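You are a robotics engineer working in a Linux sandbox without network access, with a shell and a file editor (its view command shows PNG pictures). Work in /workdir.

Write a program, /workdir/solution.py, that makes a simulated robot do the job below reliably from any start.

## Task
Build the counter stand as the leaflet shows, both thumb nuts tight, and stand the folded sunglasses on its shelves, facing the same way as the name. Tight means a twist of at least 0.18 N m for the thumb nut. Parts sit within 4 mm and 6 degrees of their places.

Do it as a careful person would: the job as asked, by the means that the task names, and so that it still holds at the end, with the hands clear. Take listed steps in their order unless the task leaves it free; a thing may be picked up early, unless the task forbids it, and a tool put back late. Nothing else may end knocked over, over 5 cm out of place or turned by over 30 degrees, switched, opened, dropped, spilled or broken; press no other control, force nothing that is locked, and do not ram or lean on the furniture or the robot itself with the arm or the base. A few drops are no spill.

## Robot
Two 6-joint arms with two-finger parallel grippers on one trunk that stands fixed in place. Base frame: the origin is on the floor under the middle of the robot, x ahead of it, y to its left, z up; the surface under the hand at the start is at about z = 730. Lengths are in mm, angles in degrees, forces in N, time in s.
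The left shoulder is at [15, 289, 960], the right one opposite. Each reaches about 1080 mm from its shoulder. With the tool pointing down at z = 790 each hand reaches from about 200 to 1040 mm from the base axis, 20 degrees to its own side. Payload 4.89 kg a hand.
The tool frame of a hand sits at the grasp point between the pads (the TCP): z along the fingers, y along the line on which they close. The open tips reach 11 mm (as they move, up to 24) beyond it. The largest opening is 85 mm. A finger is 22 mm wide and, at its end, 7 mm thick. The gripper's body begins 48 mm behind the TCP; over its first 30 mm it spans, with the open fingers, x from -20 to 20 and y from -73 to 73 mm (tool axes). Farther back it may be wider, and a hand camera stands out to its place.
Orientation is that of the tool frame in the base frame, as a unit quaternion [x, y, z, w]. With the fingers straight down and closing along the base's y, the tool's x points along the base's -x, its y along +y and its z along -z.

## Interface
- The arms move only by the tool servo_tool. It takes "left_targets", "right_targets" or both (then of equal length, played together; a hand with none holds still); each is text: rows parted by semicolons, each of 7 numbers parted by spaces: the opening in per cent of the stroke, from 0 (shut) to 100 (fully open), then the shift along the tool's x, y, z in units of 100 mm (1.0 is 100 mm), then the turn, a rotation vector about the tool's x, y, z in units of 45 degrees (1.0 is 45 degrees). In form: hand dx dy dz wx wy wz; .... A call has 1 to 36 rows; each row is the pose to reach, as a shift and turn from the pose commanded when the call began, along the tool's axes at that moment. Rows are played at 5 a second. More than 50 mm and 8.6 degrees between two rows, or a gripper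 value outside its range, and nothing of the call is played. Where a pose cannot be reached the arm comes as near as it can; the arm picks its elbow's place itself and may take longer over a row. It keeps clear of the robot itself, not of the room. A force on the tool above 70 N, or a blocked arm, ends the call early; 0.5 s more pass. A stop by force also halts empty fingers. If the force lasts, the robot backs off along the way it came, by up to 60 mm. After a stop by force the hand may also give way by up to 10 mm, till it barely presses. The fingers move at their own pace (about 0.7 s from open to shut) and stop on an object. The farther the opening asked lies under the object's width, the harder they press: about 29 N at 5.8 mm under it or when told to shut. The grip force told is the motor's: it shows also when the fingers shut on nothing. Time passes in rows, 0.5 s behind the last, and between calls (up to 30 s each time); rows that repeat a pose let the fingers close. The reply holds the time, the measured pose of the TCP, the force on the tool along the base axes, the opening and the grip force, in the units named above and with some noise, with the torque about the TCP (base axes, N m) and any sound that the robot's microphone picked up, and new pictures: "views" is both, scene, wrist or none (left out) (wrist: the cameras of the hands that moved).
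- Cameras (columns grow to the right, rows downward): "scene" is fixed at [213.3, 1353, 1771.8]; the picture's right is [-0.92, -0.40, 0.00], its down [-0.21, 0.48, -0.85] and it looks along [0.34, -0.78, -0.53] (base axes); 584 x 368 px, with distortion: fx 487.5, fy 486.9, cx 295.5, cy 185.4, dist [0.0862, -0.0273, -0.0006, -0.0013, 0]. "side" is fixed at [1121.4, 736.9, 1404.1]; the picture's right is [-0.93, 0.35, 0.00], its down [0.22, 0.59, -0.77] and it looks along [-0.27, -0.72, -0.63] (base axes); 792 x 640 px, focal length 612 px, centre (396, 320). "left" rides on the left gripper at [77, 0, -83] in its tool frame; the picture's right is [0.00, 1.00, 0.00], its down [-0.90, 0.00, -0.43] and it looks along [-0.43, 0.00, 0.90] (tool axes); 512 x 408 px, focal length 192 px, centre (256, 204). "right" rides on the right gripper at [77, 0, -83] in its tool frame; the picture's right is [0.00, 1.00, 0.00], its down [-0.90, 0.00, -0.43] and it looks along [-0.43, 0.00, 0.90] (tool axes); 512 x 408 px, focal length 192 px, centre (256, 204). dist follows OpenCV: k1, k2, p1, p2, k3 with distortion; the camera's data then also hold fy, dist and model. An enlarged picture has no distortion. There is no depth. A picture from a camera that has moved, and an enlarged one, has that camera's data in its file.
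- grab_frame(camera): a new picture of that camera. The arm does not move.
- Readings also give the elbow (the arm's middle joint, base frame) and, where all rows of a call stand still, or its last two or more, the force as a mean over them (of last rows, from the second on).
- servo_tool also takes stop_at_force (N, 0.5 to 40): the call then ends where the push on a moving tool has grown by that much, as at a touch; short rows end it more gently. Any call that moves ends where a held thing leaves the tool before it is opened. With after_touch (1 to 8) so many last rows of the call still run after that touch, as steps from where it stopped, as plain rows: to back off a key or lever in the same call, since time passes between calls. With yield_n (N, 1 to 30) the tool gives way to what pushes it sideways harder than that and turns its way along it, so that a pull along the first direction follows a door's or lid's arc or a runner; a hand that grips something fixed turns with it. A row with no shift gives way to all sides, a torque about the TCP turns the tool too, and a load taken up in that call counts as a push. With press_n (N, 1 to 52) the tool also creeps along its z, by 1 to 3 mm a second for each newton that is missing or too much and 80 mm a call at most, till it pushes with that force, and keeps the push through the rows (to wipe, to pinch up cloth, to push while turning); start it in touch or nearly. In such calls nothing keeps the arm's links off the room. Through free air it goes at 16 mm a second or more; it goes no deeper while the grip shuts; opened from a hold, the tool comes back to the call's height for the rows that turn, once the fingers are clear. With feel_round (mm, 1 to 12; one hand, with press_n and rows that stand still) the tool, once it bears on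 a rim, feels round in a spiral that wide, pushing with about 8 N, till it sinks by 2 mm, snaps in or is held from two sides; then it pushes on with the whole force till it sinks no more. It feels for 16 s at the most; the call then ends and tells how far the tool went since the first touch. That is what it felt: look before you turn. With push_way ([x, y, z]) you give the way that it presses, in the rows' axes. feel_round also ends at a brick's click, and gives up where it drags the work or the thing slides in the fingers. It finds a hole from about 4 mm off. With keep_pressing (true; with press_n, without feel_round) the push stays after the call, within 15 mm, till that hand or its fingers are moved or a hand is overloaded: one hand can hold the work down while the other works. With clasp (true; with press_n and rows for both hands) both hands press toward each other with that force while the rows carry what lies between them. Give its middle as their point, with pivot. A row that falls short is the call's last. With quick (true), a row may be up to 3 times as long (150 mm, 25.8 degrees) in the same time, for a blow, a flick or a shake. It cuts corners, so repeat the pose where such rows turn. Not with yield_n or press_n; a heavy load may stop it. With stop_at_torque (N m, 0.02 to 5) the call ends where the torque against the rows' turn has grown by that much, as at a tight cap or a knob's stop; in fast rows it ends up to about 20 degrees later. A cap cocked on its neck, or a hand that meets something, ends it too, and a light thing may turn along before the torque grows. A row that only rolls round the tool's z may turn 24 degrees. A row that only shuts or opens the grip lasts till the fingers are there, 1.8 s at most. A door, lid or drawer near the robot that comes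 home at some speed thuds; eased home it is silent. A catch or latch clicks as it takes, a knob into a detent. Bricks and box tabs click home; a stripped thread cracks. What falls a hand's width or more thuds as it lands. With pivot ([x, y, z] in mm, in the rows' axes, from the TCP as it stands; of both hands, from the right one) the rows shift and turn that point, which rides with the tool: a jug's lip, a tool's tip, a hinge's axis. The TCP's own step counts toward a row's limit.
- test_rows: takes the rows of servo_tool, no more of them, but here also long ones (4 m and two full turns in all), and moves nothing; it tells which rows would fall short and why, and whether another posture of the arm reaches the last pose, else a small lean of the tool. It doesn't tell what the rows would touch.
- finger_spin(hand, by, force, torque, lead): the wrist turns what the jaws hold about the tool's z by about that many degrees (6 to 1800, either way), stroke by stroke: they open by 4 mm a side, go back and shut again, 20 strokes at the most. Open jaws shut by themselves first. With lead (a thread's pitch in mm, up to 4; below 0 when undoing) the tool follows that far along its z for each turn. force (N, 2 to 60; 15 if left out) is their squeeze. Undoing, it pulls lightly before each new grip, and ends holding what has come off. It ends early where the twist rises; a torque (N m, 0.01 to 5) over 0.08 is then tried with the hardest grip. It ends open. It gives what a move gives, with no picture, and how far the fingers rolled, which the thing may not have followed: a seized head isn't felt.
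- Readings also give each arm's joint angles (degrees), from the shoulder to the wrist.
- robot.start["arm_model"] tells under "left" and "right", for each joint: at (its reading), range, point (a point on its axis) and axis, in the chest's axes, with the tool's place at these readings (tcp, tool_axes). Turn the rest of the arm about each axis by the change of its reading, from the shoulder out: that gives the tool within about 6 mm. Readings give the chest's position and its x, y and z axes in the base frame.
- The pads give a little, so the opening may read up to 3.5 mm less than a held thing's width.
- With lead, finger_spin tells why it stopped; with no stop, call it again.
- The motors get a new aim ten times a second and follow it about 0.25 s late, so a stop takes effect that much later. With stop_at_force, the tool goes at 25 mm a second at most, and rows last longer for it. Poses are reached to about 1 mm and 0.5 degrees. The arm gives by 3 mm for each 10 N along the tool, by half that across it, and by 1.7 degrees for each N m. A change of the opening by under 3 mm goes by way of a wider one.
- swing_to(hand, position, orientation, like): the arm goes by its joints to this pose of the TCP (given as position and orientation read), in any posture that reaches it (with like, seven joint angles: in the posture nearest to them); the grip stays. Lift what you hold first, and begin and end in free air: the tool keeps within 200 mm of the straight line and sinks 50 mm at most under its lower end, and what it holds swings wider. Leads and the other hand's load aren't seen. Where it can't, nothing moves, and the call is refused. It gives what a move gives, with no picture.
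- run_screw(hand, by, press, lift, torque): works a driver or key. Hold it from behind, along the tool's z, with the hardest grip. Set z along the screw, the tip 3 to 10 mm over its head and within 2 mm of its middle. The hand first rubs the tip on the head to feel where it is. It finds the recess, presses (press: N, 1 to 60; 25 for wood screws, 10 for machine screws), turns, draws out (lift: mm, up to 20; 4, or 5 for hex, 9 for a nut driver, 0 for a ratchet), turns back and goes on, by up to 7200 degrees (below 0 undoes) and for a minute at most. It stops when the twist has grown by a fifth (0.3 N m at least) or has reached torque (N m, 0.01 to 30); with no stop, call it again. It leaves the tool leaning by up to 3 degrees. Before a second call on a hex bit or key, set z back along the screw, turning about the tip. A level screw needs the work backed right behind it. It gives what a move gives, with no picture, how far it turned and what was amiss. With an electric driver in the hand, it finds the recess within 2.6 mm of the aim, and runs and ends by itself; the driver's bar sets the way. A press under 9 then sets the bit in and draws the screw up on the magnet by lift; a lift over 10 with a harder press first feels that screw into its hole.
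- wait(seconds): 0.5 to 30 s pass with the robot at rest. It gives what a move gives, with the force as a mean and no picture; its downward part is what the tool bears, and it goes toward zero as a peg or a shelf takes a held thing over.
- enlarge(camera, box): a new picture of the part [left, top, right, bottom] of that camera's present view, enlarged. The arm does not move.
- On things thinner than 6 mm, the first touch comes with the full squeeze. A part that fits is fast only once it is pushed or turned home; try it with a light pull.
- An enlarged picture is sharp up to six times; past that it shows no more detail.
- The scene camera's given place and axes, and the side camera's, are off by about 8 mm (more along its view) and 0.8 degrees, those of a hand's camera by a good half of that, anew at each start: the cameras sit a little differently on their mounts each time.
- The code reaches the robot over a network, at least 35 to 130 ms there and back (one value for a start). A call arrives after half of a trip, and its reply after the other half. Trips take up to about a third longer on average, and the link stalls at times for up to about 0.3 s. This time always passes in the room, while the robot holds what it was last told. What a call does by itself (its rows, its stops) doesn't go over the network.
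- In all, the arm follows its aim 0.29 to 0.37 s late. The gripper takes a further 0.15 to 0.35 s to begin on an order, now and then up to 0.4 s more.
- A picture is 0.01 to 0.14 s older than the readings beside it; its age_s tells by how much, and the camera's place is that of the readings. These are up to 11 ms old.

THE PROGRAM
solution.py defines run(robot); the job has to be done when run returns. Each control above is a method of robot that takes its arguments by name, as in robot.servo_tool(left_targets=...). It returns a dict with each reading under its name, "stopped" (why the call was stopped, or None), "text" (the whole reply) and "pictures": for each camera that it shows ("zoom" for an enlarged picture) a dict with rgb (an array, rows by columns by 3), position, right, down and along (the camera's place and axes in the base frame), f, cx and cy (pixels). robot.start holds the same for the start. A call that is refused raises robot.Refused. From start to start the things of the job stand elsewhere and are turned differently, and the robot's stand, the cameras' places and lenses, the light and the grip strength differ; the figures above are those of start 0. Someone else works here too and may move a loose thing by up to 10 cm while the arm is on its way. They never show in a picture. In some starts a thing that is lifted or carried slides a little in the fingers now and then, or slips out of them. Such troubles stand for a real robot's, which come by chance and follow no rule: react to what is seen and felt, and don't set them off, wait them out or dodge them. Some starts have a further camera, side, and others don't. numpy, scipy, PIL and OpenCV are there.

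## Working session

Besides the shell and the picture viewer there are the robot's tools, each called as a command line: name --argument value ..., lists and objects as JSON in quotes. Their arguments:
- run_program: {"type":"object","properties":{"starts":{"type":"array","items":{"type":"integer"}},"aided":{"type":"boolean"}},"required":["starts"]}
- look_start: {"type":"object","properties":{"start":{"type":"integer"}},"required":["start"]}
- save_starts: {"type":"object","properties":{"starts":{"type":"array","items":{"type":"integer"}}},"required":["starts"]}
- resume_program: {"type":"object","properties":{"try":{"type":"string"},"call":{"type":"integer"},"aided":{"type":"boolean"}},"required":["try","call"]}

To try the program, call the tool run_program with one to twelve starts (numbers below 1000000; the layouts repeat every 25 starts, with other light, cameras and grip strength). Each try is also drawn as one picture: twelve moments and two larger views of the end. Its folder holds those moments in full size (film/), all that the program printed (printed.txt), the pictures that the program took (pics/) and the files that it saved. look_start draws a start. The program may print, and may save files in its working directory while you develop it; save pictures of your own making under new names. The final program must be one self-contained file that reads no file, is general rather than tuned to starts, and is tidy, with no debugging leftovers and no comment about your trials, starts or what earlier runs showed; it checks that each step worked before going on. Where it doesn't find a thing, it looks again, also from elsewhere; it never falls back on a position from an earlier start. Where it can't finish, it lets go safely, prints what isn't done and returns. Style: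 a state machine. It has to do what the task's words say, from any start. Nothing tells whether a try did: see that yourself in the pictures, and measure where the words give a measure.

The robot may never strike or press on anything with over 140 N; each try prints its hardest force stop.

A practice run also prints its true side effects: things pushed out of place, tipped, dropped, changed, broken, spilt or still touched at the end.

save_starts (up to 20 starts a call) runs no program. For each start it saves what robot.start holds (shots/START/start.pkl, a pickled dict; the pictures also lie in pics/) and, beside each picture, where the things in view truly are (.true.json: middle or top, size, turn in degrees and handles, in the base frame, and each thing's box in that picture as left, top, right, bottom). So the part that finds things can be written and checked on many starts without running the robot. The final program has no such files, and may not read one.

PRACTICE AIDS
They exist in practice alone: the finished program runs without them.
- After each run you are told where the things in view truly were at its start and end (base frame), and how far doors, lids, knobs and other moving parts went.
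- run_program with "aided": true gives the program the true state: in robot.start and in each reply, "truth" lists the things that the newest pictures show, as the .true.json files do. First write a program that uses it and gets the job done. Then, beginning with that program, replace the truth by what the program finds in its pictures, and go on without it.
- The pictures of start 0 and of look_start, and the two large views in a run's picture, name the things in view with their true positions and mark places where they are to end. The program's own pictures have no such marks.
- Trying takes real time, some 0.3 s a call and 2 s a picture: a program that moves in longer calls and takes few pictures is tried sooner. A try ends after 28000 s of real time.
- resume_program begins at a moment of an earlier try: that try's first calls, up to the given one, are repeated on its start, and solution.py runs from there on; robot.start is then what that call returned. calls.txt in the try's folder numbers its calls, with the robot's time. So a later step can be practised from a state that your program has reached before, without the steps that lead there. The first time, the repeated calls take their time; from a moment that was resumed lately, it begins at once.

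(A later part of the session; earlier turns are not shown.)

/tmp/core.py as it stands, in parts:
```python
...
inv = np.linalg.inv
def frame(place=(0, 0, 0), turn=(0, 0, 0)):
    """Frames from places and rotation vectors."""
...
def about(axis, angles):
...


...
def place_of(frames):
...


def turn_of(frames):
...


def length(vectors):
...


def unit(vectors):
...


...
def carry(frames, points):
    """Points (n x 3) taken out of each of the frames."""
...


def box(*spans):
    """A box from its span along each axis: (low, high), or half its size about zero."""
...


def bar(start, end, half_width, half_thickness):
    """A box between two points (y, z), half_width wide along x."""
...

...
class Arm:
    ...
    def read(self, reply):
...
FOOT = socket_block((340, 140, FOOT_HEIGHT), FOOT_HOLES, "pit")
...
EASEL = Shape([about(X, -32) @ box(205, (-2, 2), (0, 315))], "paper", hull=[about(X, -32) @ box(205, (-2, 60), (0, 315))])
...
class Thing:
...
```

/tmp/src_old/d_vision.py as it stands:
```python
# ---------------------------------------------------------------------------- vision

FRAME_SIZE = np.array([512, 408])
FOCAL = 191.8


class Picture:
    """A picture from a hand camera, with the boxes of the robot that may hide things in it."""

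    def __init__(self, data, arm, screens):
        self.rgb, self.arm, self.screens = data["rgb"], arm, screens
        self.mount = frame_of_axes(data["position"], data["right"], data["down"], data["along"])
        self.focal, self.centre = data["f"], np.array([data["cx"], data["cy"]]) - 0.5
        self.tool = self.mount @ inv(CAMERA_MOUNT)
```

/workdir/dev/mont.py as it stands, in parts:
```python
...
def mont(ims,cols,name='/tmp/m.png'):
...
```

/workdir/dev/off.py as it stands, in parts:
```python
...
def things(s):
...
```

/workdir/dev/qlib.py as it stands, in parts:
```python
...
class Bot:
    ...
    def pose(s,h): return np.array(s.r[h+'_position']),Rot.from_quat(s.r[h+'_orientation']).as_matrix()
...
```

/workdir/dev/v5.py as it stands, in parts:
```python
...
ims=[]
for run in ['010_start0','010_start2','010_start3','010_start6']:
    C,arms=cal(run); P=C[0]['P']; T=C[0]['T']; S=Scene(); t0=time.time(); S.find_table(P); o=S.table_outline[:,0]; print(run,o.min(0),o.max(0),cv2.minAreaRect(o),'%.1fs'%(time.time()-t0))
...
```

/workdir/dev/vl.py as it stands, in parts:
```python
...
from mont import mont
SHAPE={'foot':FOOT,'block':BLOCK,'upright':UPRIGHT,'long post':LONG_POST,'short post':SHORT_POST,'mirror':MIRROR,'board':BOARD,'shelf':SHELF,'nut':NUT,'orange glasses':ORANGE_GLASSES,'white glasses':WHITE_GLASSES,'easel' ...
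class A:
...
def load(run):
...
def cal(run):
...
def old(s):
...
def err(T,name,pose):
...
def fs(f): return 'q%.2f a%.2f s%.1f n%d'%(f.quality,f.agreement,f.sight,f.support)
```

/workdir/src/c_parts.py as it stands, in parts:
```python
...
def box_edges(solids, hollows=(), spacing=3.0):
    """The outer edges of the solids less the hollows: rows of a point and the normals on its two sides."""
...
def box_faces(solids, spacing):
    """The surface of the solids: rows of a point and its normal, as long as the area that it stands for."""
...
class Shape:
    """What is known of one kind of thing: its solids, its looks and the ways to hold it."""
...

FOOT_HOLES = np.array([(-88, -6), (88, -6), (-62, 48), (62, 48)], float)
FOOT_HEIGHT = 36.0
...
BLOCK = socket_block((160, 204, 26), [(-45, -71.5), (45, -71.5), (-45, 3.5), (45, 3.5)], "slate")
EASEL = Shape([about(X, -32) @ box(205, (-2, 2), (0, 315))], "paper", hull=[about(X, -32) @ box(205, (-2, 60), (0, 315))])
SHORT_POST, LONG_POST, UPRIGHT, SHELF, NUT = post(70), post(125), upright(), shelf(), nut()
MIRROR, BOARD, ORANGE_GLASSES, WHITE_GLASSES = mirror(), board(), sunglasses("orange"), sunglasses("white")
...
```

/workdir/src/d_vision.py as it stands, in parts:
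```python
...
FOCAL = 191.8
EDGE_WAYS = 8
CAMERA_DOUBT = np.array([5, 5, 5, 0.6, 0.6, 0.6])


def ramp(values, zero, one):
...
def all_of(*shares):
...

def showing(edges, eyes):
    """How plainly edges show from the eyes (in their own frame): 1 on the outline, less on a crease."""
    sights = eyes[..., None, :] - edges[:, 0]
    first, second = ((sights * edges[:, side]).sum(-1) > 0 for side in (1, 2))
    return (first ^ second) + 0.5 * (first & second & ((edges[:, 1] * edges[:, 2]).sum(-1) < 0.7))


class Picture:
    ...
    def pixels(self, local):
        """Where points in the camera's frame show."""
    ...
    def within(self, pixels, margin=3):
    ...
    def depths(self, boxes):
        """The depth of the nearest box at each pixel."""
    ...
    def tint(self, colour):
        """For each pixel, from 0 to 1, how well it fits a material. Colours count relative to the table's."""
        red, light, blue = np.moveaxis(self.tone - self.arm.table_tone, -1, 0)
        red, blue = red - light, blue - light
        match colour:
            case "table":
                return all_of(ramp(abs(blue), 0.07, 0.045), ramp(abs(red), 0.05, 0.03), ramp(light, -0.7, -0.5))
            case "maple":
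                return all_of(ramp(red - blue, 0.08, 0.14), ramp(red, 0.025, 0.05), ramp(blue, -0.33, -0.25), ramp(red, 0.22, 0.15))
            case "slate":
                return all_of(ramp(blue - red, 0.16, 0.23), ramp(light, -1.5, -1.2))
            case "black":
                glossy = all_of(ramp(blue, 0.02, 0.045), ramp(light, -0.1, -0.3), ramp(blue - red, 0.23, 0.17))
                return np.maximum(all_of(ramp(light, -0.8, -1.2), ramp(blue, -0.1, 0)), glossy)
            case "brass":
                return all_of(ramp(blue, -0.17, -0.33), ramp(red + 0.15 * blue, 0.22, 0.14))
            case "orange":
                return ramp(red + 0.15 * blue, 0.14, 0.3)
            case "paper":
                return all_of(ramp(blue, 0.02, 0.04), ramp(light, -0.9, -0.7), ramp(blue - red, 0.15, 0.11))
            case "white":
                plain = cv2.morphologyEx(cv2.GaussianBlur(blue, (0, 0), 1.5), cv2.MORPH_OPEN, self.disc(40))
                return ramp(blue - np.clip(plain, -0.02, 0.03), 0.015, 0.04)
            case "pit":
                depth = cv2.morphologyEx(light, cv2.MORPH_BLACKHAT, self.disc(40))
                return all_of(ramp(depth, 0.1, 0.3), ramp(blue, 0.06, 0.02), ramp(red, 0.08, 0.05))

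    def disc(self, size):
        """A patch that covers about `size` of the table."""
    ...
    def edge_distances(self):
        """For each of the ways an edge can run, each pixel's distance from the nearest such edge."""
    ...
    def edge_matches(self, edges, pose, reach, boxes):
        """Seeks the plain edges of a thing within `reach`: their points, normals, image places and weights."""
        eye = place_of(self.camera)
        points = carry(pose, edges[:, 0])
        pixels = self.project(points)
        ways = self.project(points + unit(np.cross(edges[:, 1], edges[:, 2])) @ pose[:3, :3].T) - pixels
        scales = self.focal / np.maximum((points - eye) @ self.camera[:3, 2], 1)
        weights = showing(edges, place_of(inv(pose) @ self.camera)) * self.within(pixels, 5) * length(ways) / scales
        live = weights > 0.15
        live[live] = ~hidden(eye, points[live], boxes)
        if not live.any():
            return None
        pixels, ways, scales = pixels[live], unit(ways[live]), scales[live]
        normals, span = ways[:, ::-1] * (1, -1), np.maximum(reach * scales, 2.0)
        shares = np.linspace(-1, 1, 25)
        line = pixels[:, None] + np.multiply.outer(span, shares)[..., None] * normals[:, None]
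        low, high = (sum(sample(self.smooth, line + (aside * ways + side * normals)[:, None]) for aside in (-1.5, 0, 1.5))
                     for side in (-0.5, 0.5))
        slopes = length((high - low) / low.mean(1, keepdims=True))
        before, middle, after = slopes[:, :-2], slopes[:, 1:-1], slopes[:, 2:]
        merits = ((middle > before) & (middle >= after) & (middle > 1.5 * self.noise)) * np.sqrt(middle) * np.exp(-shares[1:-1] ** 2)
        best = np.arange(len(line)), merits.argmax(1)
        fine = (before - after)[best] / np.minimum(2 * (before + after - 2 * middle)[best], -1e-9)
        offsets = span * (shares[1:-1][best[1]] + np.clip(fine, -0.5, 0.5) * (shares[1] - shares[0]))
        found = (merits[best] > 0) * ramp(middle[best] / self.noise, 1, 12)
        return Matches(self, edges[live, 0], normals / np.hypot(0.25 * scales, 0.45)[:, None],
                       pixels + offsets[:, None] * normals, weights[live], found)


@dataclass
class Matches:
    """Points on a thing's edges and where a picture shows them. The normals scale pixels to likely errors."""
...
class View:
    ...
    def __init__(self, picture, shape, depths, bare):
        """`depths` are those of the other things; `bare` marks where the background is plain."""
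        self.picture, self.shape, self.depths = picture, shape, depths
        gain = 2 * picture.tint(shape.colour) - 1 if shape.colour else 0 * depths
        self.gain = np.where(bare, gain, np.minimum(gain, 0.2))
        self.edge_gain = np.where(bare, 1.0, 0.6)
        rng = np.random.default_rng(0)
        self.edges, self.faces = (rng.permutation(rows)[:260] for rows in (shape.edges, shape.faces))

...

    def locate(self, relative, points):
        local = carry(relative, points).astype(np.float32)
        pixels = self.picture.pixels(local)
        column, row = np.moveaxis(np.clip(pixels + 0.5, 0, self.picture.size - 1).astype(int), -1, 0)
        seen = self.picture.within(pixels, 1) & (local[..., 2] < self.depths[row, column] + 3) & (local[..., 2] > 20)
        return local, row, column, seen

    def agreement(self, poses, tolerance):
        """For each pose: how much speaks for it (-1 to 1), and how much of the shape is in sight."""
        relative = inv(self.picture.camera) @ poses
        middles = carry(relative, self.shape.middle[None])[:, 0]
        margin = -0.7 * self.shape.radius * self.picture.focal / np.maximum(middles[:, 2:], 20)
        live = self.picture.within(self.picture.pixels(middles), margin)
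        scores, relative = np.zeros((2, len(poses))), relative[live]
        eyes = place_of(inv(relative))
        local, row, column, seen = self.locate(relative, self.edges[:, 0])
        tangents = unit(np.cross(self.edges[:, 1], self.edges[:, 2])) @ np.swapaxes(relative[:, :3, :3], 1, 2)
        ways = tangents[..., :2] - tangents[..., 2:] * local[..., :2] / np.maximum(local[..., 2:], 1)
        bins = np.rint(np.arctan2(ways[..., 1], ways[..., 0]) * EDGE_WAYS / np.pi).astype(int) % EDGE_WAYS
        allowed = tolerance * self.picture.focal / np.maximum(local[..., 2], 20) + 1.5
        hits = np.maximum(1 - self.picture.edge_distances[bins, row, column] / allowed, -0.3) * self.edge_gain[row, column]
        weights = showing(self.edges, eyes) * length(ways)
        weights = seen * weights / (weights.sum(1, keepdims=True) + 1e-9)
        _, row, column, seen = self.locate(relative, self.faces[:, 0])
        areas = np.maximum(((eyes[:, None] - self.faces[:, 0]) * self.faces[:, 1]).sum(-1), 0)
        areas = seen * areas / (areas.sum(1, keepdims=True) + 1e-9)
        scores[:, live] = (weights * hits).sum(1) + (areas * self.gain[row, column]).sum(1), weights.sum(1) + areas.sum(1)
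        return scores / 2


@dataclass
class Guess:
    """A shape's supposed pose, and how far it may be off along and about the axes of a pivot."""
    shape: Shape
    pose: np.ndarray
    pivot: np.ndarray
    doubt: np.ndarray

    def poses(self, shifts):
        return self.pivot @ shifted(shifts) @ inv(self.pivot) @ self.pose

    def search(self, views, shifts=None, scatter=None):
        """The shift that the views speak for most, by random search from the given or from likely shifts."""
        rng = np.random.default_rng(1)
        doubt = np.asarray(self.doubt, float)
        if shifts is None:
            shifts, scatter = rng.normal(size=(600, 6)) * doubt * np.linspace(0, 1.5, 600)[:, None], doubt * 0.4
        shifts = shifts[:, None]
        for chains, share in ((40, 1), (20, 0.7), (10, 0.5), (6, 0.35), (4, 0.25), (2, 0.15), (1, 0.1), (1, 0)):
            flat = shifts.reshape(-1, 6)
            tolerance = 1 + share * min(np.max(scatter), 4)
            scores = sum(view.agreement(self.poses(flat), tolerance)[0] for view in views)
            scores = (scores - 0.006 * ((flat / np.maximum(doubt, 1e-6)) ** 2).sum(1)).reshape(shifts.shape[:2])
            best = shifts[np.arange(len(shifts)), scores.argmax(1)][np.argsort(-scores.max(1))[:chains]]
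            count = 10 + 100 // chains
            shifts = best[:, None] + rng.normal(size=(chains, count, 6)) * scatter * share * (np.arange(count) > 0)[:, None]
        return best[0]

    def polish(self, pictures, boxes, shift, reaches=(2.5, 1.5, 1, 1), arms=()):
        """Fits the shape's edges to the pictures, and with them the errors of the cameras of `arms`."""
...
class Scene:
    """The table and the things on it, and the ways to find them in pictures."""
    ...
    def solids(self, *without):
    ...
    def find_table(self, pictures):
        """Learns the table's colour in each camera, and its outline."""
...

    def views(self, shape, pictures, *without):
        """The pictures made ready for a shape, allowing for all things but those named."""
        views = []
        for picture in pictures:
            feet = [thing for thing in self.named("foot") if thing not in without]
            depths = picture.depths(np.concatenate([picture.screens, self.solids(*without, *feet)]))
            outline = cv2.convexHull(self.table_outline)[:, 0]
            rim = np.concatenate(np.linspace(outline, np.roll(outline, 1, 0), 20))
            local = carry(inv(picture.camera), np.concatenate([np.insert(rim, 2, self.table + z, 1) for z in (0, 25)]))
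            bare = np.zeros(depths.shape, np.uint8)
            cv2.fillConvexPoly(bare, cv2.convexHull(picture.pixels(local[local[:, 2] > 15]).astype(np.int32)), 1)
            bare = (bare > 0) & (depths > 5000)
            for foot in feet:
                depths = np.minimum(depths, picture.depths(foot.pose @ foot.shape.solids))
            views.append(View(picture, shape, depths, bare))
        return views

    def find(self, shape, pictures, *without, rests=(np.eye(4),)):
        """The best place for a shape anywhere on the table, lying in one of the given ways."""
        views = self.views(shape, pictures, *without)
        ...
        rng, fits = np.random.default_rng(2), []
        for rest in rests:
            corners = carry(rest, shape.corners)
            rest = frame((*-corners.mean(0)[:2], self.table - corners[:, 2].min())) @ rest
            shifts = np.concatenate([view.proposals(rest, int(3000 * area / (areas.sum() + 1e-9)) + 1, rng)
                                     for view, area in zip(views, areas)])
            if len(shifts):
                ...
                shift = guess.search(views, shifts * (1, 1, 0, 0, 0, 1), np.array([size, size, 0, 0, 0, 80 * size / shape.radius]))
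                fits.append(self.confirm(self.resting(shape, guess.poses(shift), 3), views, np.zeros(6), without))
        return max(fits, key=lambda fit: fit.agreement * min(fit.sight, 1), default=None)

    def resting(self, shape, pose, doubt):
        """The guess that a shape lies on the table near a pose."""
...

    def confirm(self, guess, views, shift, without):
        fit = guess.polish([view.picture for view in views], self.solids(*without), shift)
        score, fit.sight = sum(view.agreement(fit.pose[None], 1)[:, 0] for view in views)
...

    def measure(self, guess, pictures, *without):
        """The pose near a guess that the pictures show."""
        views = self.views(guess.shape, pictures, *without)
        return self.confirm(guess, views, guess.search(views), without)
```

```bash
cd /workdir; python3 - <<'EOF'
s=open('src/c_parts.py').read()
a=s.index('EASEL = Shape('); b=s.index('SHORT_POST, LONG_POST, UPRIGHT')
s=s[:a]+'EASEL = easel()\n'+s[b:]
s=s.replace('''FOOT_HOLES = np''','''def easel():
    sheet = [about(X, -30) @ box(210, (0, 3), (0, 308))]
    stand = [bar((156, 262), (280, 0), 210, 2), box(209, (64, 230), (0, 100))]
    return Shape(sheet + stand, "paper", box_edges(sheet, spacing=12), box_faces(sheet, 22))


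FOOT_HOLES = np''')
open('src/c_parts.py','w').write(s)
s=open('src/d_vision.py').read()
s=s.replace('''        areas = np.maximum(((eyes[:, None] - self.faces[:, 0]) * self.faces[:, 1]).sum(-1), 0)
        areas = seen * areas / (areas.sum(1, keepdims=True) + 1e-9)
''','''        areas = seen * np.maximum(eyes @ self.faces[:, 1].T - (self.faces[:, 0] * self.faces[:, 1]).sum(-1), 0)
        areas *= 4 / (length(self.faces[:, 1]).sum() * length(middles[live])[:, None])
''')
s=s.replace('''    sights = eyes[..., None, :] - edges[:, 0]
    first, second = ((sights * edges[:, side]).sum(-1) > 0 for side in (1, 2))
''','''    first, second = (eyes @ edges[:, side].T > (edges[:, 0] * edges[:, side]).sum(-1) for side in (1, 2))
''')
s=s.replace("scores = sum(view.agreement(self.poses(flat), tolerance)[0] for view in views)","""poses = self.poses(flat)
            scores = sum((1, -CHANCE_AGREEMENT) @ view.agreement(poses, tolerance) for view in views)""")
s=s.replace("EDGE_WAYS = 8\n","EDGE_WAYS = 8\nCHANCE_AGREEMENT = 0.4\n")
s=s.replace('''        for rest in rests:
            corners = carry(rest, shape.corners)
            rest = frame((*-corners.mean(0)[:2], self.table - corners[:, 2].min())) @ rest
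''','''        for rest in rests:
            rest = frame((*-carry(rest, shape.middle[None])[0, :2], self.table)) @ rest
''')
open('src/d_vision.py','w').write(s)
EOF
cd dev; sed -i "s/for run in \['010_start0','010_start2','010_start3','010_start6'\]/for run in (sys.argv[1:] or ['010_start0','010_start2','010_start3','010_start6'])/" v5.py; python3 v5.py; python3 -m cProfile -s tottime v5.py 010_start0 | grep -A16 tottime | cut -c1-140
```

```text
import 1.1
010_start0 [ 600. -720.] [1365.  520.] ((982.5, -100.0), (1240.0, 765.0), 90.0) 0.2s
   easel 387.3 -683.4  0.0|  81.3 q0.00 a0.00 s0.0 n0 2.7s
   foot  -0.0  -0.0 -0.0|  -0.0 q0.96 a0.79 s3.8 n1080 2.7s
   block  -0.4   0.4  0.0|   0.3 q0.74 a0.59 s3.4 n814 3.2s
   orange glasses   0.6  -0.2  0.0|  -0.6 q0.74 a0.66 s1.8 n525 2.2s
   nut   0.5   0.8  0.0| 160.9 q0.97 a0.79 s2.4 n155 1.8s
   nut  -0.4   0.9  0.0|  15.8 q0.95 a0.74 s2.4 n152 2.2s
   board  -0.3   0.6  0.0|  -0.5 q0.95 a0.89 s2.5 n404 3.0s
   shelf   0.1   0.7  0.0|   0.1 q0.87 a0.77 s4.6 n1434 2.8s
   shelf   0.3  -0.7  0.0|  -0.0 q0.86 a0.78 s2.3 n659 2.9s
   white glasses -15.1 631.8  0.0|-179.0 q0.56 a0.56 s4.0 n957 3.1s
010_start2 [ 600. -720.] [1300.  515.] ((949.9998779296875, -102.50006103515625), (699.9998779296875, 1234.999755859375), -0.0) 0.2s
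   easel  38.1   3.9  0.0|-169.4 q0.59 a0.43 s1.2 n120 2.9s
   foot 379.6 -220.1 -0.3|-128.0 q0.48 a0.60 s0.8 n254 3.2s
   block  -0.2   0.9  0.0| 179.6 q0.83 a0.53 s0.9 n194 1.7s
   orange glasses   0.5   0.5  0.0|   0.3 q0.77 a0.71 s1.8 n516 1.7s
   nut  -0.4   0.0  0.0| 115.8 q0.91 a0.83 s2.4 n144 1.5s
   nut   0.8  -0.4  0.0|-128.4 q0.95 a0.78 s2.5 n141 2.1s
   board  -1.6  -0.0  0.0|   0.4 q0.97 a0.89 s3.0 n463 4.2s
   shelf  -0.0   0.5  0.0|  -0.3 q0.79 a0.75 s4.8 n1510 2.9s
   shelf -709.3 142.5  0.0|  59.7 q0.59 a0.11 s0.0 n26 2.8s
   white glasses -376.5 496.1  0.0|-175.6 q0.48 a0.46 s2.7 n645 2.9s
010_start3 [ 600. -720.] [1355.  520.] ((977.4998779296875, -100.00006103515625), (754.9998779296875, 1239.999755859375), 0.0) 0.3s
   easel 373.6 -624.0  0.0| 121.9 q0.49 a0.00 s0.0 n12 3.3s
   foot  76.2 -239.9 -0.2| -90.1 q0.52 a0.21 s1.4 n428 3.5s
   block   0.2  -0.9  0.0|  -0.2 q0.70 a0.57 s3.7 n922 3.2s
   orange glasses   0.4   0.9  0.0|  -0.6 q0.79 a0.67 s1.8 n550 2.6s
   nut   0.0  -0.3  0.0|  54.7 q0.96 a0.79 s4.5 n263 2.6s
   nut  -0.1  -1.7  0.0|  -1.6 q0.81 a0.84 s0.1 n8 2.3s
   board   0.3  -0.6  0.0|  -0.4 q0.98 a0.88 s3.7 n607 4.6s
   shelf   0.4  -0.4  0.0|  -0.1 q0.73 a0.68 s5.0 n1502 4.0s
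   shelf  27.0 -225.5  0.0|  34.6 q0.74 a0.04 s0.0 n21 3.0s
   white glasses -384.1 515.0  0.0|  30.3 q0.44 a0.51 s4.1 n970 3.1s
010_start6 [ 600. -720.] [1295.  520.] ((947.5, -100.0), (1240.0, 695.0), 90.0) 0.3s
   easel 477.0 -648.0  0.0| 100.1 q0.17 a0.00 s0.0 n7 3.1s
   foot   0.0  -0.1  0.1|  -0.0 q0.95 a0.83 s5.5 n1421 4.1s
   block  -0.0  -1.2  0.0|  -0.0 q0.67 a0.57 s2.4 n672 2.5s
   orange glasses   1.3  -1.0  0.0|  -0.2 q0.73 a0.61 s2.4 n681 2.6s
   nut   0.8   1.5  0.0|  97.1 q0.97 a0.81 s2.5 n154 2.2s
   nut   1.5   0.4  0.0|  91.8 q0.90 a0.40 s2.6 n143 2.0s
   board  -1.2  -1.2  0.0|  -0.2 q0.97 a0.88 s2.7 n477 3.6s
   shelf   0.7  -1.0  0.0|  -0.4 q0.90 a0.79 s4.5 n1424 3.1s
   shelf   0.2  -1.0  0.0|  -0.4 q0.96 a0.81 s2.2 n641 2.3s
   white glasses -445.2 364.5  0.0|  10.9 q0.45 a0.49 s3.2 n741 3.0s
   ncalls  tottime  percall  cumtime  percall filename:lineno(function)
      720    8.045    0.011   24.140    0.034 core.py:685(agreement)
    90490    4.407    0.000    4.407    0.000 {method 'reduce' of 'numpy.ufunc' objects}
    32628    3.569    0.000    3.698    0.000 core.py:75(carry)
     7206    3.024    0.000    3.024    0.000 core.py:540(pixels)
     1440    2.110    0.001   12.719    0.009 core.py:678(locate)
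     5772    1.221    0.000    1.221    0.000 _methods.py:98(_clip)
     4110    1.095    0.000    2.484    0.001 core.py:124(first_hit)
     2480    1.093    0.000    3.128    0.001 core.py:547(within)
    22242    0.785    0.000    0.785    0.000 {method 'astype' of 'numpy.ndarray' objects}
    11909    0.524    0.000    0.777    0.000 core.py:21(frame)
    11273    0.446    0.000    0.698    0.000 _linalg.py:557(inv)
     6857    0.430    0.000    1.611    0.000 _linalg.py:2623(norm)
       88    0.345    0.004    0.639    0.007 core.py:566(tint)
     3054    0.273    0.000    0.318    0.000 core.py:520(<genexpr>)
      144    0.212    0.001    2.054    0.014 core.py:554(depths)
     1018    0.203    0.000    0.537    0.001 core.py:518(showing)
```

```bash
cd /workdir; python3 - <<'EOF'
s=open('src/d_vision.py').read()
a=s.index('    def locate(self, relative'); b=s.index('@dataclass\nclass Guess')
s=s[:a]+'''    def locate(self, relative, points):
        """For each pose and point: the ray's slopes, the depth, the pixel's index and whether it is in sight."""
        picture = self.picture
        x, y, depth = np.moveaxis(relative[:, :3, :3] @ points.T + relative[:, :3, 3:], 1, 0)
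        depth = np.maximum(depth, 1)
        slopes, seen, index = (x / depth, y / depth), depth > 20, 0
        for slope, centre, size, stride in zip(slopes, picture.centre, picture.size, (1, picture.size[0])):
            pixel = (slope * float(picture.focal) + float(centre + 0.5)).astype(np.int32)
            seen &= (pixel > 1) & (pixel < size - 2)
            index = index + pixel * np.int32(stride)
        index *= seen
        return slopes, depth, index, seen & (depth < self.depths.take(index) + 3)

    def agreement(self, poses, tolerance):
        """For each pose: how much speaks for it, and how much of the shape is in sight (about 1 if all)."""
        relative = (inv(self.picture.camera) @ poses).astype(np.float32)
        middles = carry(relative, self.shape.middle[None])[:, 0]
        margin = -0.7 * self.shape.radius * self.picture.focal / np.maximum(middles[:, 2:], 20)
        live = self.picture.within(self.picture.pixels(middles), margin)
        scores, relative = np.zeros((2, len(poses))), relative[live]
        eyes = place_of(inv(relative))

        (right, down), depth, index, seen = self.locate(relative, self.edges[:, 0])
        dx, dy, dz = np.moveaxis(relative[:, :3, :3] @ tangents_of(self.edges).T, 1, 0)
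        dx, dy = dx - dz * right, dy - dz * down
        bins = (np.arctan2(dy, dx) * (EDGE_WAYS / np.pi) + 2 * EDGE_WAYS + 0.5).astype(np.int32) % EDGE_WAYS
        distances = self.picture.edge_distances.take(bins * self.depths.size + index)
        hits = np.maximum(1 - distances / (float(tolerance * self.picture.focal) / depth + 1.5), -0.3)
        weights = showing(self.edges, eyes) * np.hypot(dx, dy)
        weights *= seen / (weights.sum(1, keepdims=True) + 1e-9)
        scores[:, live] = (weights * hits * self.edge_gain.take(index)).sum(1), weights.sum(1)

        *_, index, seen = self.locate(relative, self.faces[:, 0])
        areas = seen * np.maximum(eyes @ self.faces[:, 1].T - (self.faces[:, 0] * self.faces[:, 1]).sum(-1), 0)
        scale = 4 / (length(self.faces[:, 1]).sum() * length(middles[live]))
        scores[:, live] += scale * (areas * self.gain.take(index)).sum(1), scale * areas.sum(1)
        return scores / 2


'''+s[b:]
s=s.replace('''def showing(edges, eyes):''','''def tangents_of(edges):
    return unit(np.cross(edges[:, 1], edges[:, 2]))


def showing(edges, eyes):''').replace("unit(np.cross(edges[:, 1], edges[:, 2])) @ pose","tangents_of(edges) @ pose")
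s=s.replace("(first ^ second) + 0.5 * (","(first ^ second) + np.float32(0.5) * (")
s=s.replace("self.edge_gain = np.where(bare, 1.0, 0.6)","self.edge_gain = np.where(bare, 1, 0.6).astype(np.float32)")
s=s.replace("(rng.permutation(rows)[:260] for rows in (shape.edges, shape.faces))","(rng.permutation(rows)[:260].astype(np.float32) for rows in (shape.edges, shape.faces))")
s=s.replace("""            scores = sum((1, -CHANCE_AGREEMENT) @ view.agreement(poses, tolerance) for view in views)
            scores = (scores - 0.006""","""            gains, sights = sum(view.agreement(poses, tolerance) for view in views)
            scores = (gains / (sights + 0.4) - 0.004""").replace("CHANCE_AGREEMENT = 0.4\n","")
s=s.replace('''                return all_of(ramp(blue, 0.02, 0.04), ramp(light, -0.9, -0.7), ramp(blue - red, 0.15, 0.11))
''','''                paper = all_of(ramp(blue, 0.025, 0.045), ramp(light, -0.7, -0.5), ramp(blue - red, 0.15, 0.11))
                return cv2.morphologyEx(cv2.medianBlur(paper, 5), cv2.MORPH_CLOSE, self.disc(90))
''')
s=s.replace("bare = (bare > 0) & (depths > 5000)","bare = ((bare > 0) | (shape is EASEL)) & (depths > 5000)")
open('src/d_vision.py','w').write(s)
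EOF
cd dev; cat > v7.py <<'EOF'
from vl import *
ims=[]
for run,idx in eval(sys.argv[1]):
    if isinstance(run,int): P,T=old(run)
    else: C,arms=cal(run); P=C[0]['P']
    Scene().find_table(P)
    for i in idx:
        ims.append(cv2.resize(P[i].rgb[:,:,::-1].copy(),None,fx=.46,fy=.46,interpolation=cv2.INTER_AREA))
        for k in sys.argv[2:]: ims.append(cv2.cvtColor(cv2.resize((P[i].tint(k)*255).astype(np.uint8),None,fx=.46,fy=.46,interpolation=cv2.INTER_AREA),8))
mont(ims,8)
EOF
python3 v7.py "[('010_start0',[2,5]),('010_start2',[2,7]),('010_start3',[2,6]),('010_start6',[0,2,5,6])]" paper white pit; python3 v5.py | grep -v "nut\|orange\|board"
```

```text
import 1.1
import 1.4
010_start0 [ 600. -720.] [1365.  520.] ((982.5, -100.0), (1240.0, 765.0), 90.0) 0.3s
   easel  -7.5 -15.3  0.0|  -2.5 q0.76 a0.86 s2.9 n278 1.8s
   foot  -0.0  -0.0 -0.0|  -0.0 q0.96 a0.79 s3.8 n1080 1.5s
   block  -0.4   0.4  0.0|   0.3 q0.72 a0.59 s3.4 n816 1.5s
   shelf   0.1   0.7  0.0|   0.1 q0.87 a0.77 s4.6 n1434 1.3s
   shelf   0.3  -0.7  0.0|  -0.0 q0.86 a0.79 s2.3 n659 1.1s
   white glasses   4.8   0.3  0.0|   0.1 q0.79 a0.73 s1.7 n516 1.4s
010_start2 [ 600. -720.] [1300.  515.] ((949.9998779296875, -102.50006103515625), (699.9998779296875, 1234.999755859375), -0.0) 0.2s
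   easel  16.6  -4.7  0.0|  10.7 q0.82 a0.88 s2.7 n246 1.5s
   foot  -0.1   0.1 -0.2|  -0.0 q0.94 a0.86 s4.0 n1142 1.1s
   block  -0.2   1.0  0.0|  -0.5 q0.66 a0.57 s2.4 n679 0.9s
   shelf  -0.0   0.5  0.0|  -0.3 q0.79 a0.75 s4.8 n1510 1.4s
   shelf   0.2   1.1  0.0|   0.1 q0.82 a0.78 s1.5 n396 0.8s
   white glasses  -0.3   1.4  0.0|   0.1 q0.80 a0.72 s1.9 n559 1.4s
010_start3 [ 600. -720.] [1355.  520.] ((977.4998779296875, -100.00006103515625), (754.9998779296875, 1239.999755859375), 0.0) 0.3s
   easel  34.3 -20.5  0.0|  -2.9 q0.76 a0.81 s3.2 n291 2.0s
   foot   0.1   0.1 -0.3|   0.0 q0.97 a0.86 s5.3 n1354 1.8s
   block   0.3   0.9  0.0|  -0.1 q0.74 a0.57 s3.7 n923 1.4s
   shelf   0.4  -0.4  0.0|  -0.1 q0.73 a0.68 s4.9 n1502 2.0s
   shelf -77.3 335.7  0.0|  -5.3 q0.65 a0.41 s1.7 n576 1.2s
   white glasses  -0.2  -0.0  0.0|  -0.5 q0.78 a0.68 s1.9 n537 1.4s
010_start6 [ 600. -720.] [1295.  520.] ((947.5, -100.0), (1240.0, 695.0), 90.0) 0.3s
   easel 186.2  45.8  0.0|   7.6 q0.92 a0.93 s2.9 n236 1.8s
   foot   0.1  -0.1  0.1|  -0.0 q0.95 a0.83 s5.5 n1421 1.6s
   block   0.1  -1.3  0.0|   0.1 q0.64 a0.59 s2.4 n671 1.1s
   shelf   0.7  -1.0  0.0|  -0.4 q0.90 a0.79 s4.5 n1424 1.2s
   shelf   0.2  -1.0  0.0|  -0.4 q0.95 a0.81 s2.2 n641 0.9s
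   white glasses   1.1  -0.5  0.0|   0.3 q0.89 a0.75 s2.1 n640 1.2s
```

```bash
cd /workdir/dev; python3 v7.py "[('010_start0',[2,5]),('010_start2',[2,7]),('010_start3',[2,6]),('010_start6',[0,2,5,6])]" paper white black
```

```text
import 1.5
```

View /tmp/m.png

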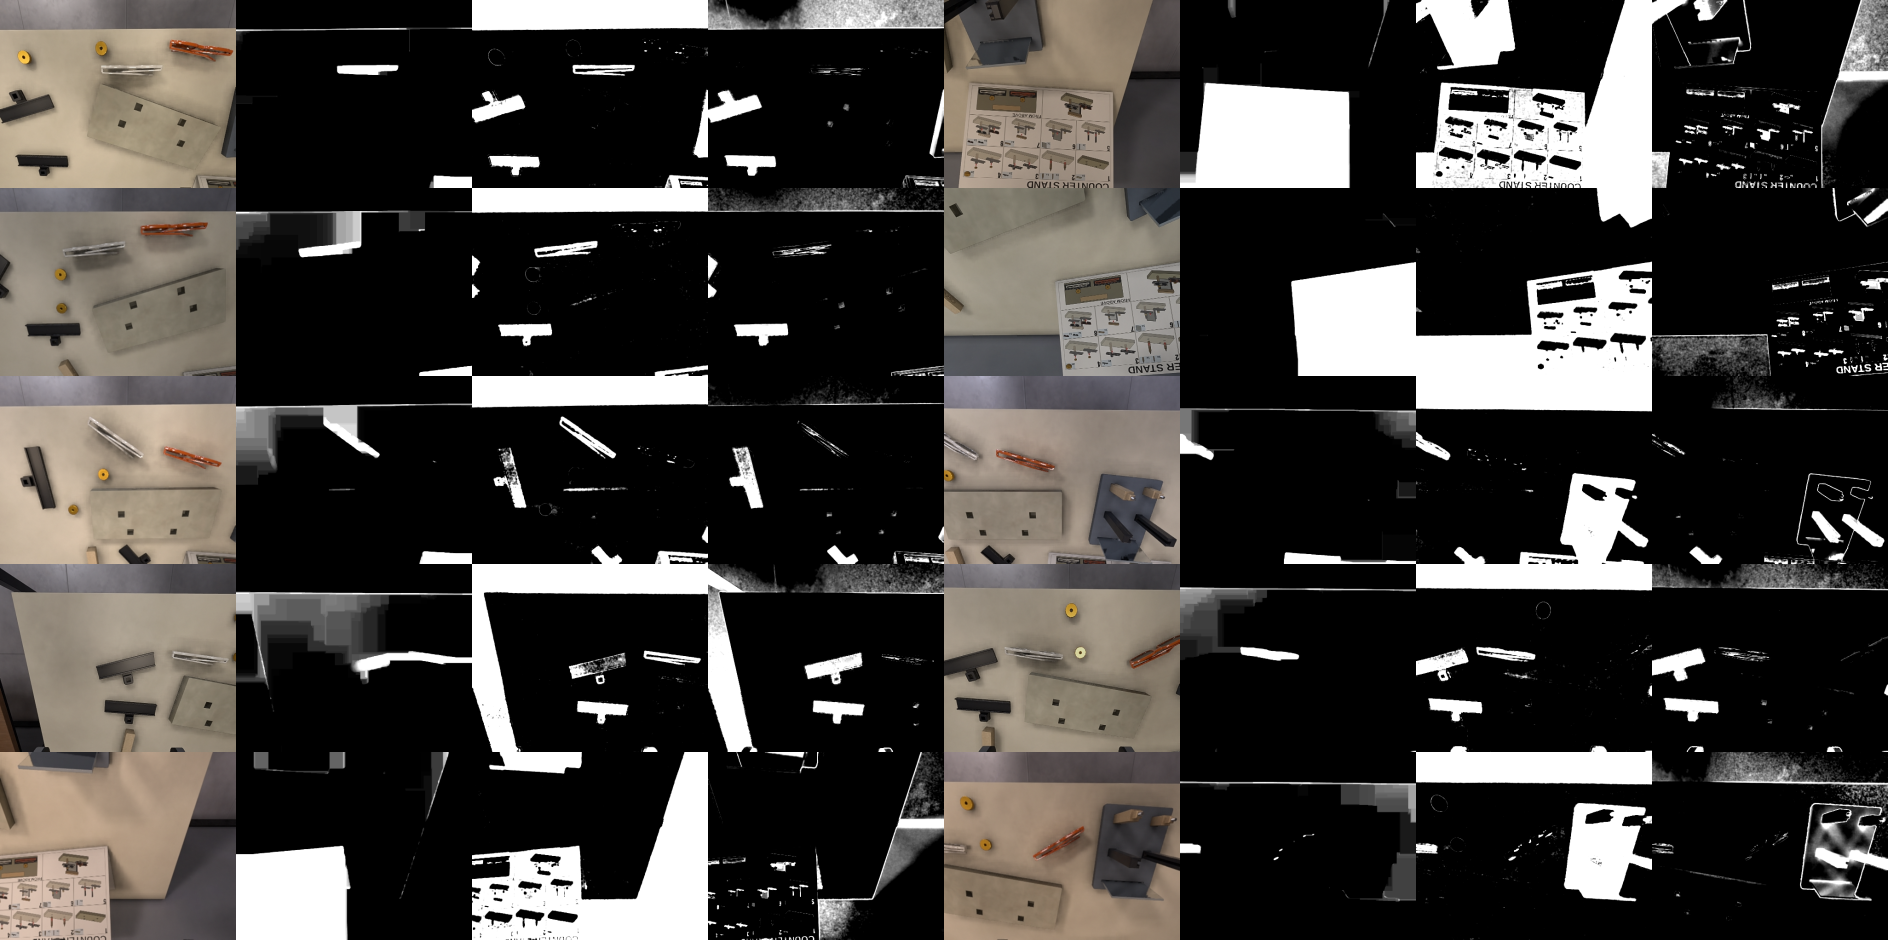

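```bash
cd /workdir; python3 - <<'EOF'
s=open('src/d_vision.py').read()
a=s.index('            outline = cv2.convexHull(self.table_outline)'); b=s.index('            for foot in feet:')
s=s[:a]+'''            bare = (depths > 5000) & (self.table_mask(picture) | (shape is EASEL))
'''+s[b:]
s=s.replace('''    def views(self, shape''','''    def table_mask(self, picture):
        """Where a picture shows the table top, or things in front of it."""
        corners = np.insert(self.table_outline[:, 0], 2, self.table, 1)
        local = carry(inv(picture.camera), np.concatenate(np.linspace(corners, np.roll(corners, 1, 0), 20)))
        mask = np.zeros(picture.size[::-1], np.uint8)
        if (local[:, 2] > 15).sum() > 2:
            cv2.fillConvexPoly(mask, cv2.convexHull(picture.pixels(local[local[:, 2] > 15]).astype(np.int32)), 1)
        return cv2.erode(mask, np.ones((9, 9))) > 0

    def views(self, shape''')
s=s.replace('''                fits.append(self.confirm(self.resting(shape, guess.poses(shift), 3), views, np.zeros(6), without))
''','''                fits.append(self.confirm(self.resting(shape, guess.poses(shift), 5), views, without))
''')
s=s.replace('''    def confirm(self, guess, views, shift, without):
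        fit = guess.polish([view.picture for view in views], self.solids(*without), shift)''','''    def confirm(self, guess, views, without):
        views = [view for view in views if view.agreement(guess.pose[None], 1)[1, 0] > 0] or views
        fit = guess.polish([view.picture for view in views], self.solids(*without), guess.search(views))''')
s=s.replace('''        views = self.views(guess.shape, pictures, *without)
        return self.confirm(guess, views, guess.search(views), without)
''','''        return self.confirm(guess, self.views(guess.shape, pictures, *without), without)
''')
s=s.replace('''            best = shifts[np.arange(len(shifts)), scores.argmax(1)][np.argsort(-scores.max(1))[:chains]]
''','''            best = shifts[np.arange(len(shifts)), scores.argmax(1)][np.argsort(-scores.max(1))]
            cells = np.round(best / (6 * share * scatter + 1e-3))
            best = best[np.sort(np.unique(cells, axis=0, return_index=True)[1])[:chains]]
''').replace("size=(chains, count, 6)","size=(len(best), count, 6)").replace("((40, 1), (20, 0.7), (10, 0.5), (6, 0.35), (4, 0.25), (2, 0.15), (1, 0.1), (1, 0))","((60, 1), (30, 0.8), (16, 0.6), (10, 0.45), (6, 0.3), (4, 0.2), (2, 0.12), (1, 0.1), (1, 0))")
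open('src/d_vision.py','w').write(s)
EOF
cd dev; cat > v5.py <<'EOF'
from vl import *
IN={'long post':frame((45,-71.5,6)),'short post':frame((-45,-71.5,6)),'upright':frame((-45,3.5,6)),'upright2':frame((45,3.5,6),180*Z),'mirror':frame((0,80,6))}
for run in (sys.argv[1:] or ['010_start0','010_start2','010_start3','010_start6']):
    if run.isdigit(): P,T=old(int(run)); Pc=[]
    else: C,arms=load(run); P=C[0]['P']; T=C[0]['T']; Pc=C[1]['P']
    S=Scene(); t0=time.time(); S.find_table(P); print(run)
    for name in ['easel','foot','block','orange glasses','nut','nut','board','shelf','shelf','white glasses']:
        f=S.find(SHAPE[name],P); th=Thing(name,SHAPE[name],f.pose); S.things.append(th); e=err(T,name,f.pose)
        ok=e=='?' or name=='easel' or max(abs(float(x)) for x in e.split('|')[0].split())<2.5 and (name=='nut' or abs((float(e.split('|')[1])+90*(name in('board','block')))%(180 if name in('board','block') else 720)-90*(name in('board','block')))<2 or abs(float(e.split('|')[1]))<2)
        print('  ',name[:5],'%.2f'%f.agreement if ok else 'BAD '+e+' '+fs(f),end='')
        if name=='foot':
            g=Guess(FOOT,f.pose,f.pose,np.array([10,10,1,.05,.05,3.])); th.pose=g.polish(Pc+P,S.solids(th),np.zeros(6),(12,12,8,8,5,3,2,1.5,1,1),list({p.arm for p in P})).pose; print(' ->',err(T,name,th.pose),end='')
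        if name=='block':
            S.things+=[t for t in T if t.name in('upright','mirror','short post','long post')]
            if run=='010_start0': print([(t.name,place_of(inv(f.pose)@t.pose).round(1),turn_of(inv(f.pose)@t.pose).round()) for t in S.things[3:]])
    print('  %.0fs'%(time.time()-t0))
EOF
python3 v5.py > /tmp/a.txt & python3 v5.py 1 4 5 7 8 9 10 11; wait; cat /tmp/a.txt
```

```text
import 1.0
1
   easel 0.60   foot BAD   2.6 -12.5  0.0|   0.1 q0.69 a0.29 s3.5 n963 ->   2.6 -12.7 -0.3|   0.3   block BAD  -2.4  13.1  0.0|  -0.3 q0.79 a0.47 s2.3 n557   orang BAD  -2.9  13.0  0.0|   0.0 q0.71 a0.51 s1.9 n585   nut BAD   4.5  12.2  0.0| -46.0 q0.83 a0.56 s3.6 n224   nut BAD  -3.4   2.1  0.0|  99.4 q0.63 a0.27 s3.6 n225   board BAD  -5.0  -4.9  0.0|   0.2 q0.69 a0.48 s2.8 n411   shelf BAD  -4.9  -1.5  0.0|   0.7 q0.72 a0.76 s2.4 n772   shelf BAD   5.5   1.6  0.0|   0.6 q0.68 a0.69 s2.9 n879   white BAD  -1.5  12.1  0.0|  -0.0 q0.76 a0.46 s1.7 n539  12s
4
   easel 0.89   foot BAD   4.1   0.5  0.0|  -0.2 q0.61 a0.34 s3.5 n902 ->   6.7   1.7 -0.5|   0.1   block BAD  -2.2   4.5  0.0|   0.4 q0.70 a0.56 s2.6 n656   orang BAD  -1.1   6.9  0.0|   0.3 q0.79 a0.71 s1.8 n530   nut BAD   4.0   4.6  0.0| -49.6 q0.98 a0.86 s2.4 n144   nut BAD  -2.9   5.8  0.0|  80.0 q0.97 a0.83 s2.4 n152   board BAD  -1.8  -5.6  0.0| 179.7 q0.95 a0.77 s2.5 n375   shelf BAD  -0.4   6.5  0.0|  -0.5 q0.73 a0.74 s2.4 n754   shelf BAD  -3.2   5.3  0.0|  -0.7 q0.76 a0.64 s2.4 n743   white BAD  -0.7   7.0  0.0|   0.2 q0.86 a0.75 s2.0 n613  12s
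5
   easel 0.71   foot BAD   1.4  -3.9  0.0|  -0.1 q0.67 a0.49 s3.7 n965 ->  -2.5  -2.4 -0.1|  -0.1   block BAD  -2.6  -2.9  0.0|   0.5 q0.76 a0.56 s2.6 n663   orang BAD  -2.7  -2.2  0.0|   0.3 q0.74 a0.65 s1.8 n536   nut BAD  -3.0   1.6  0.0| -77.9 q0.93 a0.68 s2.4 n153   nut BAD   3.3  -1.4  0.0|-142.3 q0.93 a0.36 s2.7 n154   board 0.90   shelf BAD  -3.1   1.5  0.0|  -0.1 q0.79 a0.77 s2.4 n788   shelf 0.63   white BAD   0.6  -3.2  0.0|  -0.3 q0.80 a0.67 s2.0 n579  16s
7
   easel 0.62   foot 0.86 ->   0.7  -0.9 -0.1|   0.3   block 0.48   orang 0.67   nut 0.78   nut BAD   2.6  -0.9  0.0| -55.7 q0.96 a0.77 s2.4 n144   board 0.87   shelf 0.78   shelf 0.71   white 0.73  14s
8
   easel 0.85   foot BAD  -1.0  -5.8  0.0|   0.2 q0.68 a0.60 s3.3 n911 ->  -0.5  -3.0  0.2|  -0.1   block BAD  -0.9  -3.4  0.0|   0.3 q0.74 a0.64 s2.4 n585   orang 0.67   nut BAD  -0.3   3.7  0.0|-120.8 q0.98 a0.83 s2.4 n145   nut BAD   2.7   1.6  0.0|  65.7 q0.87 a0.73 s3.5 n200   board BAD  -2.7   1.4  0.0| 179.7 q0.92 a0.88 s3.2 n522   shelf 0.71   shelf BAD  -1.0   2.7  0.0|  -0.2 q0.80 a0.62 s2.4 n787   white BAD   1.0  -3.0  0.0|  -0.2 q0.79 a0.66 s1.8 n531  15s
9
   easel 0.85   foot BAD  -5.5  -2.9  0.0|  -0.5 q0.71 a0.72 s3.5 n946 ->  -3.7  -1.3  0.1|  -0.4   block BAD   2.9   1.5  0.0|  -0.3 q0.74 a0.53 s2.4 n601   orang BAD   3.4   1.8  0.0|  -0.1 q0.76 a0.70 s2.2 n671   nut BAD  -3.7   2.7  0.0|-123.9 q0.97 a0.75 s3.6 n222   nut BAD   1.6   3.9  0.0|  37.1 q0.96 a0.77 s2.4 n153   board BAD   3.7   2.8  0.0|   0.3 q0.94 a0.85 s3.5 n565   shelf BAD   4.5  -1.9  0.0|  -0.5 q0.83 a0.75 s2.4 n735   shelf BAD  -3.0   3.0  0.0|   0.3 q0.75 a0.66 s3.4 n1045   white BAD   3.6   1.3  0.0|  -0.6 q0.89 a0.76 s2.0 n615  14s
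10
   easel 0.87   foot BAD   4.1  -4.9  0.0|   0.1 q0.80 a0.81 s3.3 n871 ->   3.6  -4.0  0.1|  -0.4   block BAD   2.2  -4.2  0.0|   0.6 q0.75 a0.55 s2.4 n589   orang BAD   3.1  -4.1  0.0|  -0.0 q0.82 a0.71 s2.0 n591   nut BAD  -2.3  -4.6  0.0|-147.4 q0.97 a0.75 s3.5 n208   nut BAD   0.7   6.3  0.0|  36.3 q0.85 a0.68 s2.5 n147   board BAD   4.6   1.0  0.0|   0.8 q0.84 a0.81 s2.6 n419   shelf BAD  -2.5   3.0  0.0|   0.2 q0.83 a0.75 s3.8 n1136   shelf BAD  -0.8   4.5  0.0|   0.4 q0.79 a0.76 s2.5 n734   white BAD   3.6  -4.0  0.0|  -0.2 q0.84 a0.73 s1.8 n547  11s
11
   easel 0.89   foot BAD   6.5   2.9  0.0|   0.6 q0.64 a0.45 s3.3 n898 ->   1.4   4.3  0.0|  -0.3   block BAD  -1.0   5.1  0.0|   0.5 q0.75 a0.64 s2.2 n501   orang BAD   2.1   5.4  0.0|  -0.4 q0.77 a0.71 s1.8 n540   nut BAD  -5.1   1.4  0.0|  60.0 q0.99 a0.82 s2.5 n158   nut BAD   1.1  -4.3  0.0|-166.4 q0.97 a0.78 s2.4 n155   board BAD   6.1  -2.2  0.0| 179.6 q0.94 a0.88 s2.9 n483   shelf BAD   5.6  -2.1  0.0|   0.1 q0.66 a0.74 s2.4 n759   shelf BAD  -4.0   5.7  0.0|  -0.6 q0.82 a0.68 s4.0 n1247   white BAD   0.6   5.3  0.0|   0.3 q0.83 a0.76 s1.7 n545  10s
import 1.1
010_start0
   easel 0.82   foot BAD  -0.8   3.3  0.0|   0.4 q0.61 a0.56 s3.8 n1038 ->   0.3  -0.4  0.1|   0.2   block 0.59[('short post', array([-45. , -72.3,   6. ]), array([ 0.,  0., -0.])), ('long post', array([ 45.2, -72. ,   6. ]), array([ 0.,  0., -0.])), ('upright', array([-44.5,   2.9,   6. ]), array([ 0.,  0., -0.])), ('upright', array([44.8,  3.3,  6. ]), array([  0.,   0., 180.])), ('mirror', array([ 0.5, 81.8,  6. ]), array([ 0.,  0., -0.]))]
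   orang 0.66   nut 0.79   nut 0.74   board 0.89   shelf 0.77   shelf 0.79   white 0.76  21s
010_start2
   easel 0.88   foot BAD  -5.1   3.8  0.0|  -0.5 q0.68 a0.58 s4.0 n1093 ->  -0.3  -0.3  0.2|  -0.4   block 0.57   orang 0.72   nut 0.82   nut 0.76   board 0.89   shelf 0.75   shelf 0.78   white 0.71  21s
010_start3
   easel 0.77   foot BAD  -3.5   0.4  0.0|   0.2 q0.66 a0.66 s5.4 n1331 ->  -0.1   0.2  0.3|   0.4   block 0.57   orang 0.66   nut 0.78   nut 0.79   board 0.88   shelf 0.68   shelf 0.27   white 0.69  26s
010_start6
   easel 0.95   foot BAD   3.5  -4.0  0.0|  -0.0 q0.69 a0.43 s5.4 n1376 ->   0.2  -1.4 -0.1|   0.3   block 0.59   orang 0.62   nut 0.81   nut 0.37   board 0.88   shelf 0.79   shelf 0.81   white 0.75  20s
```

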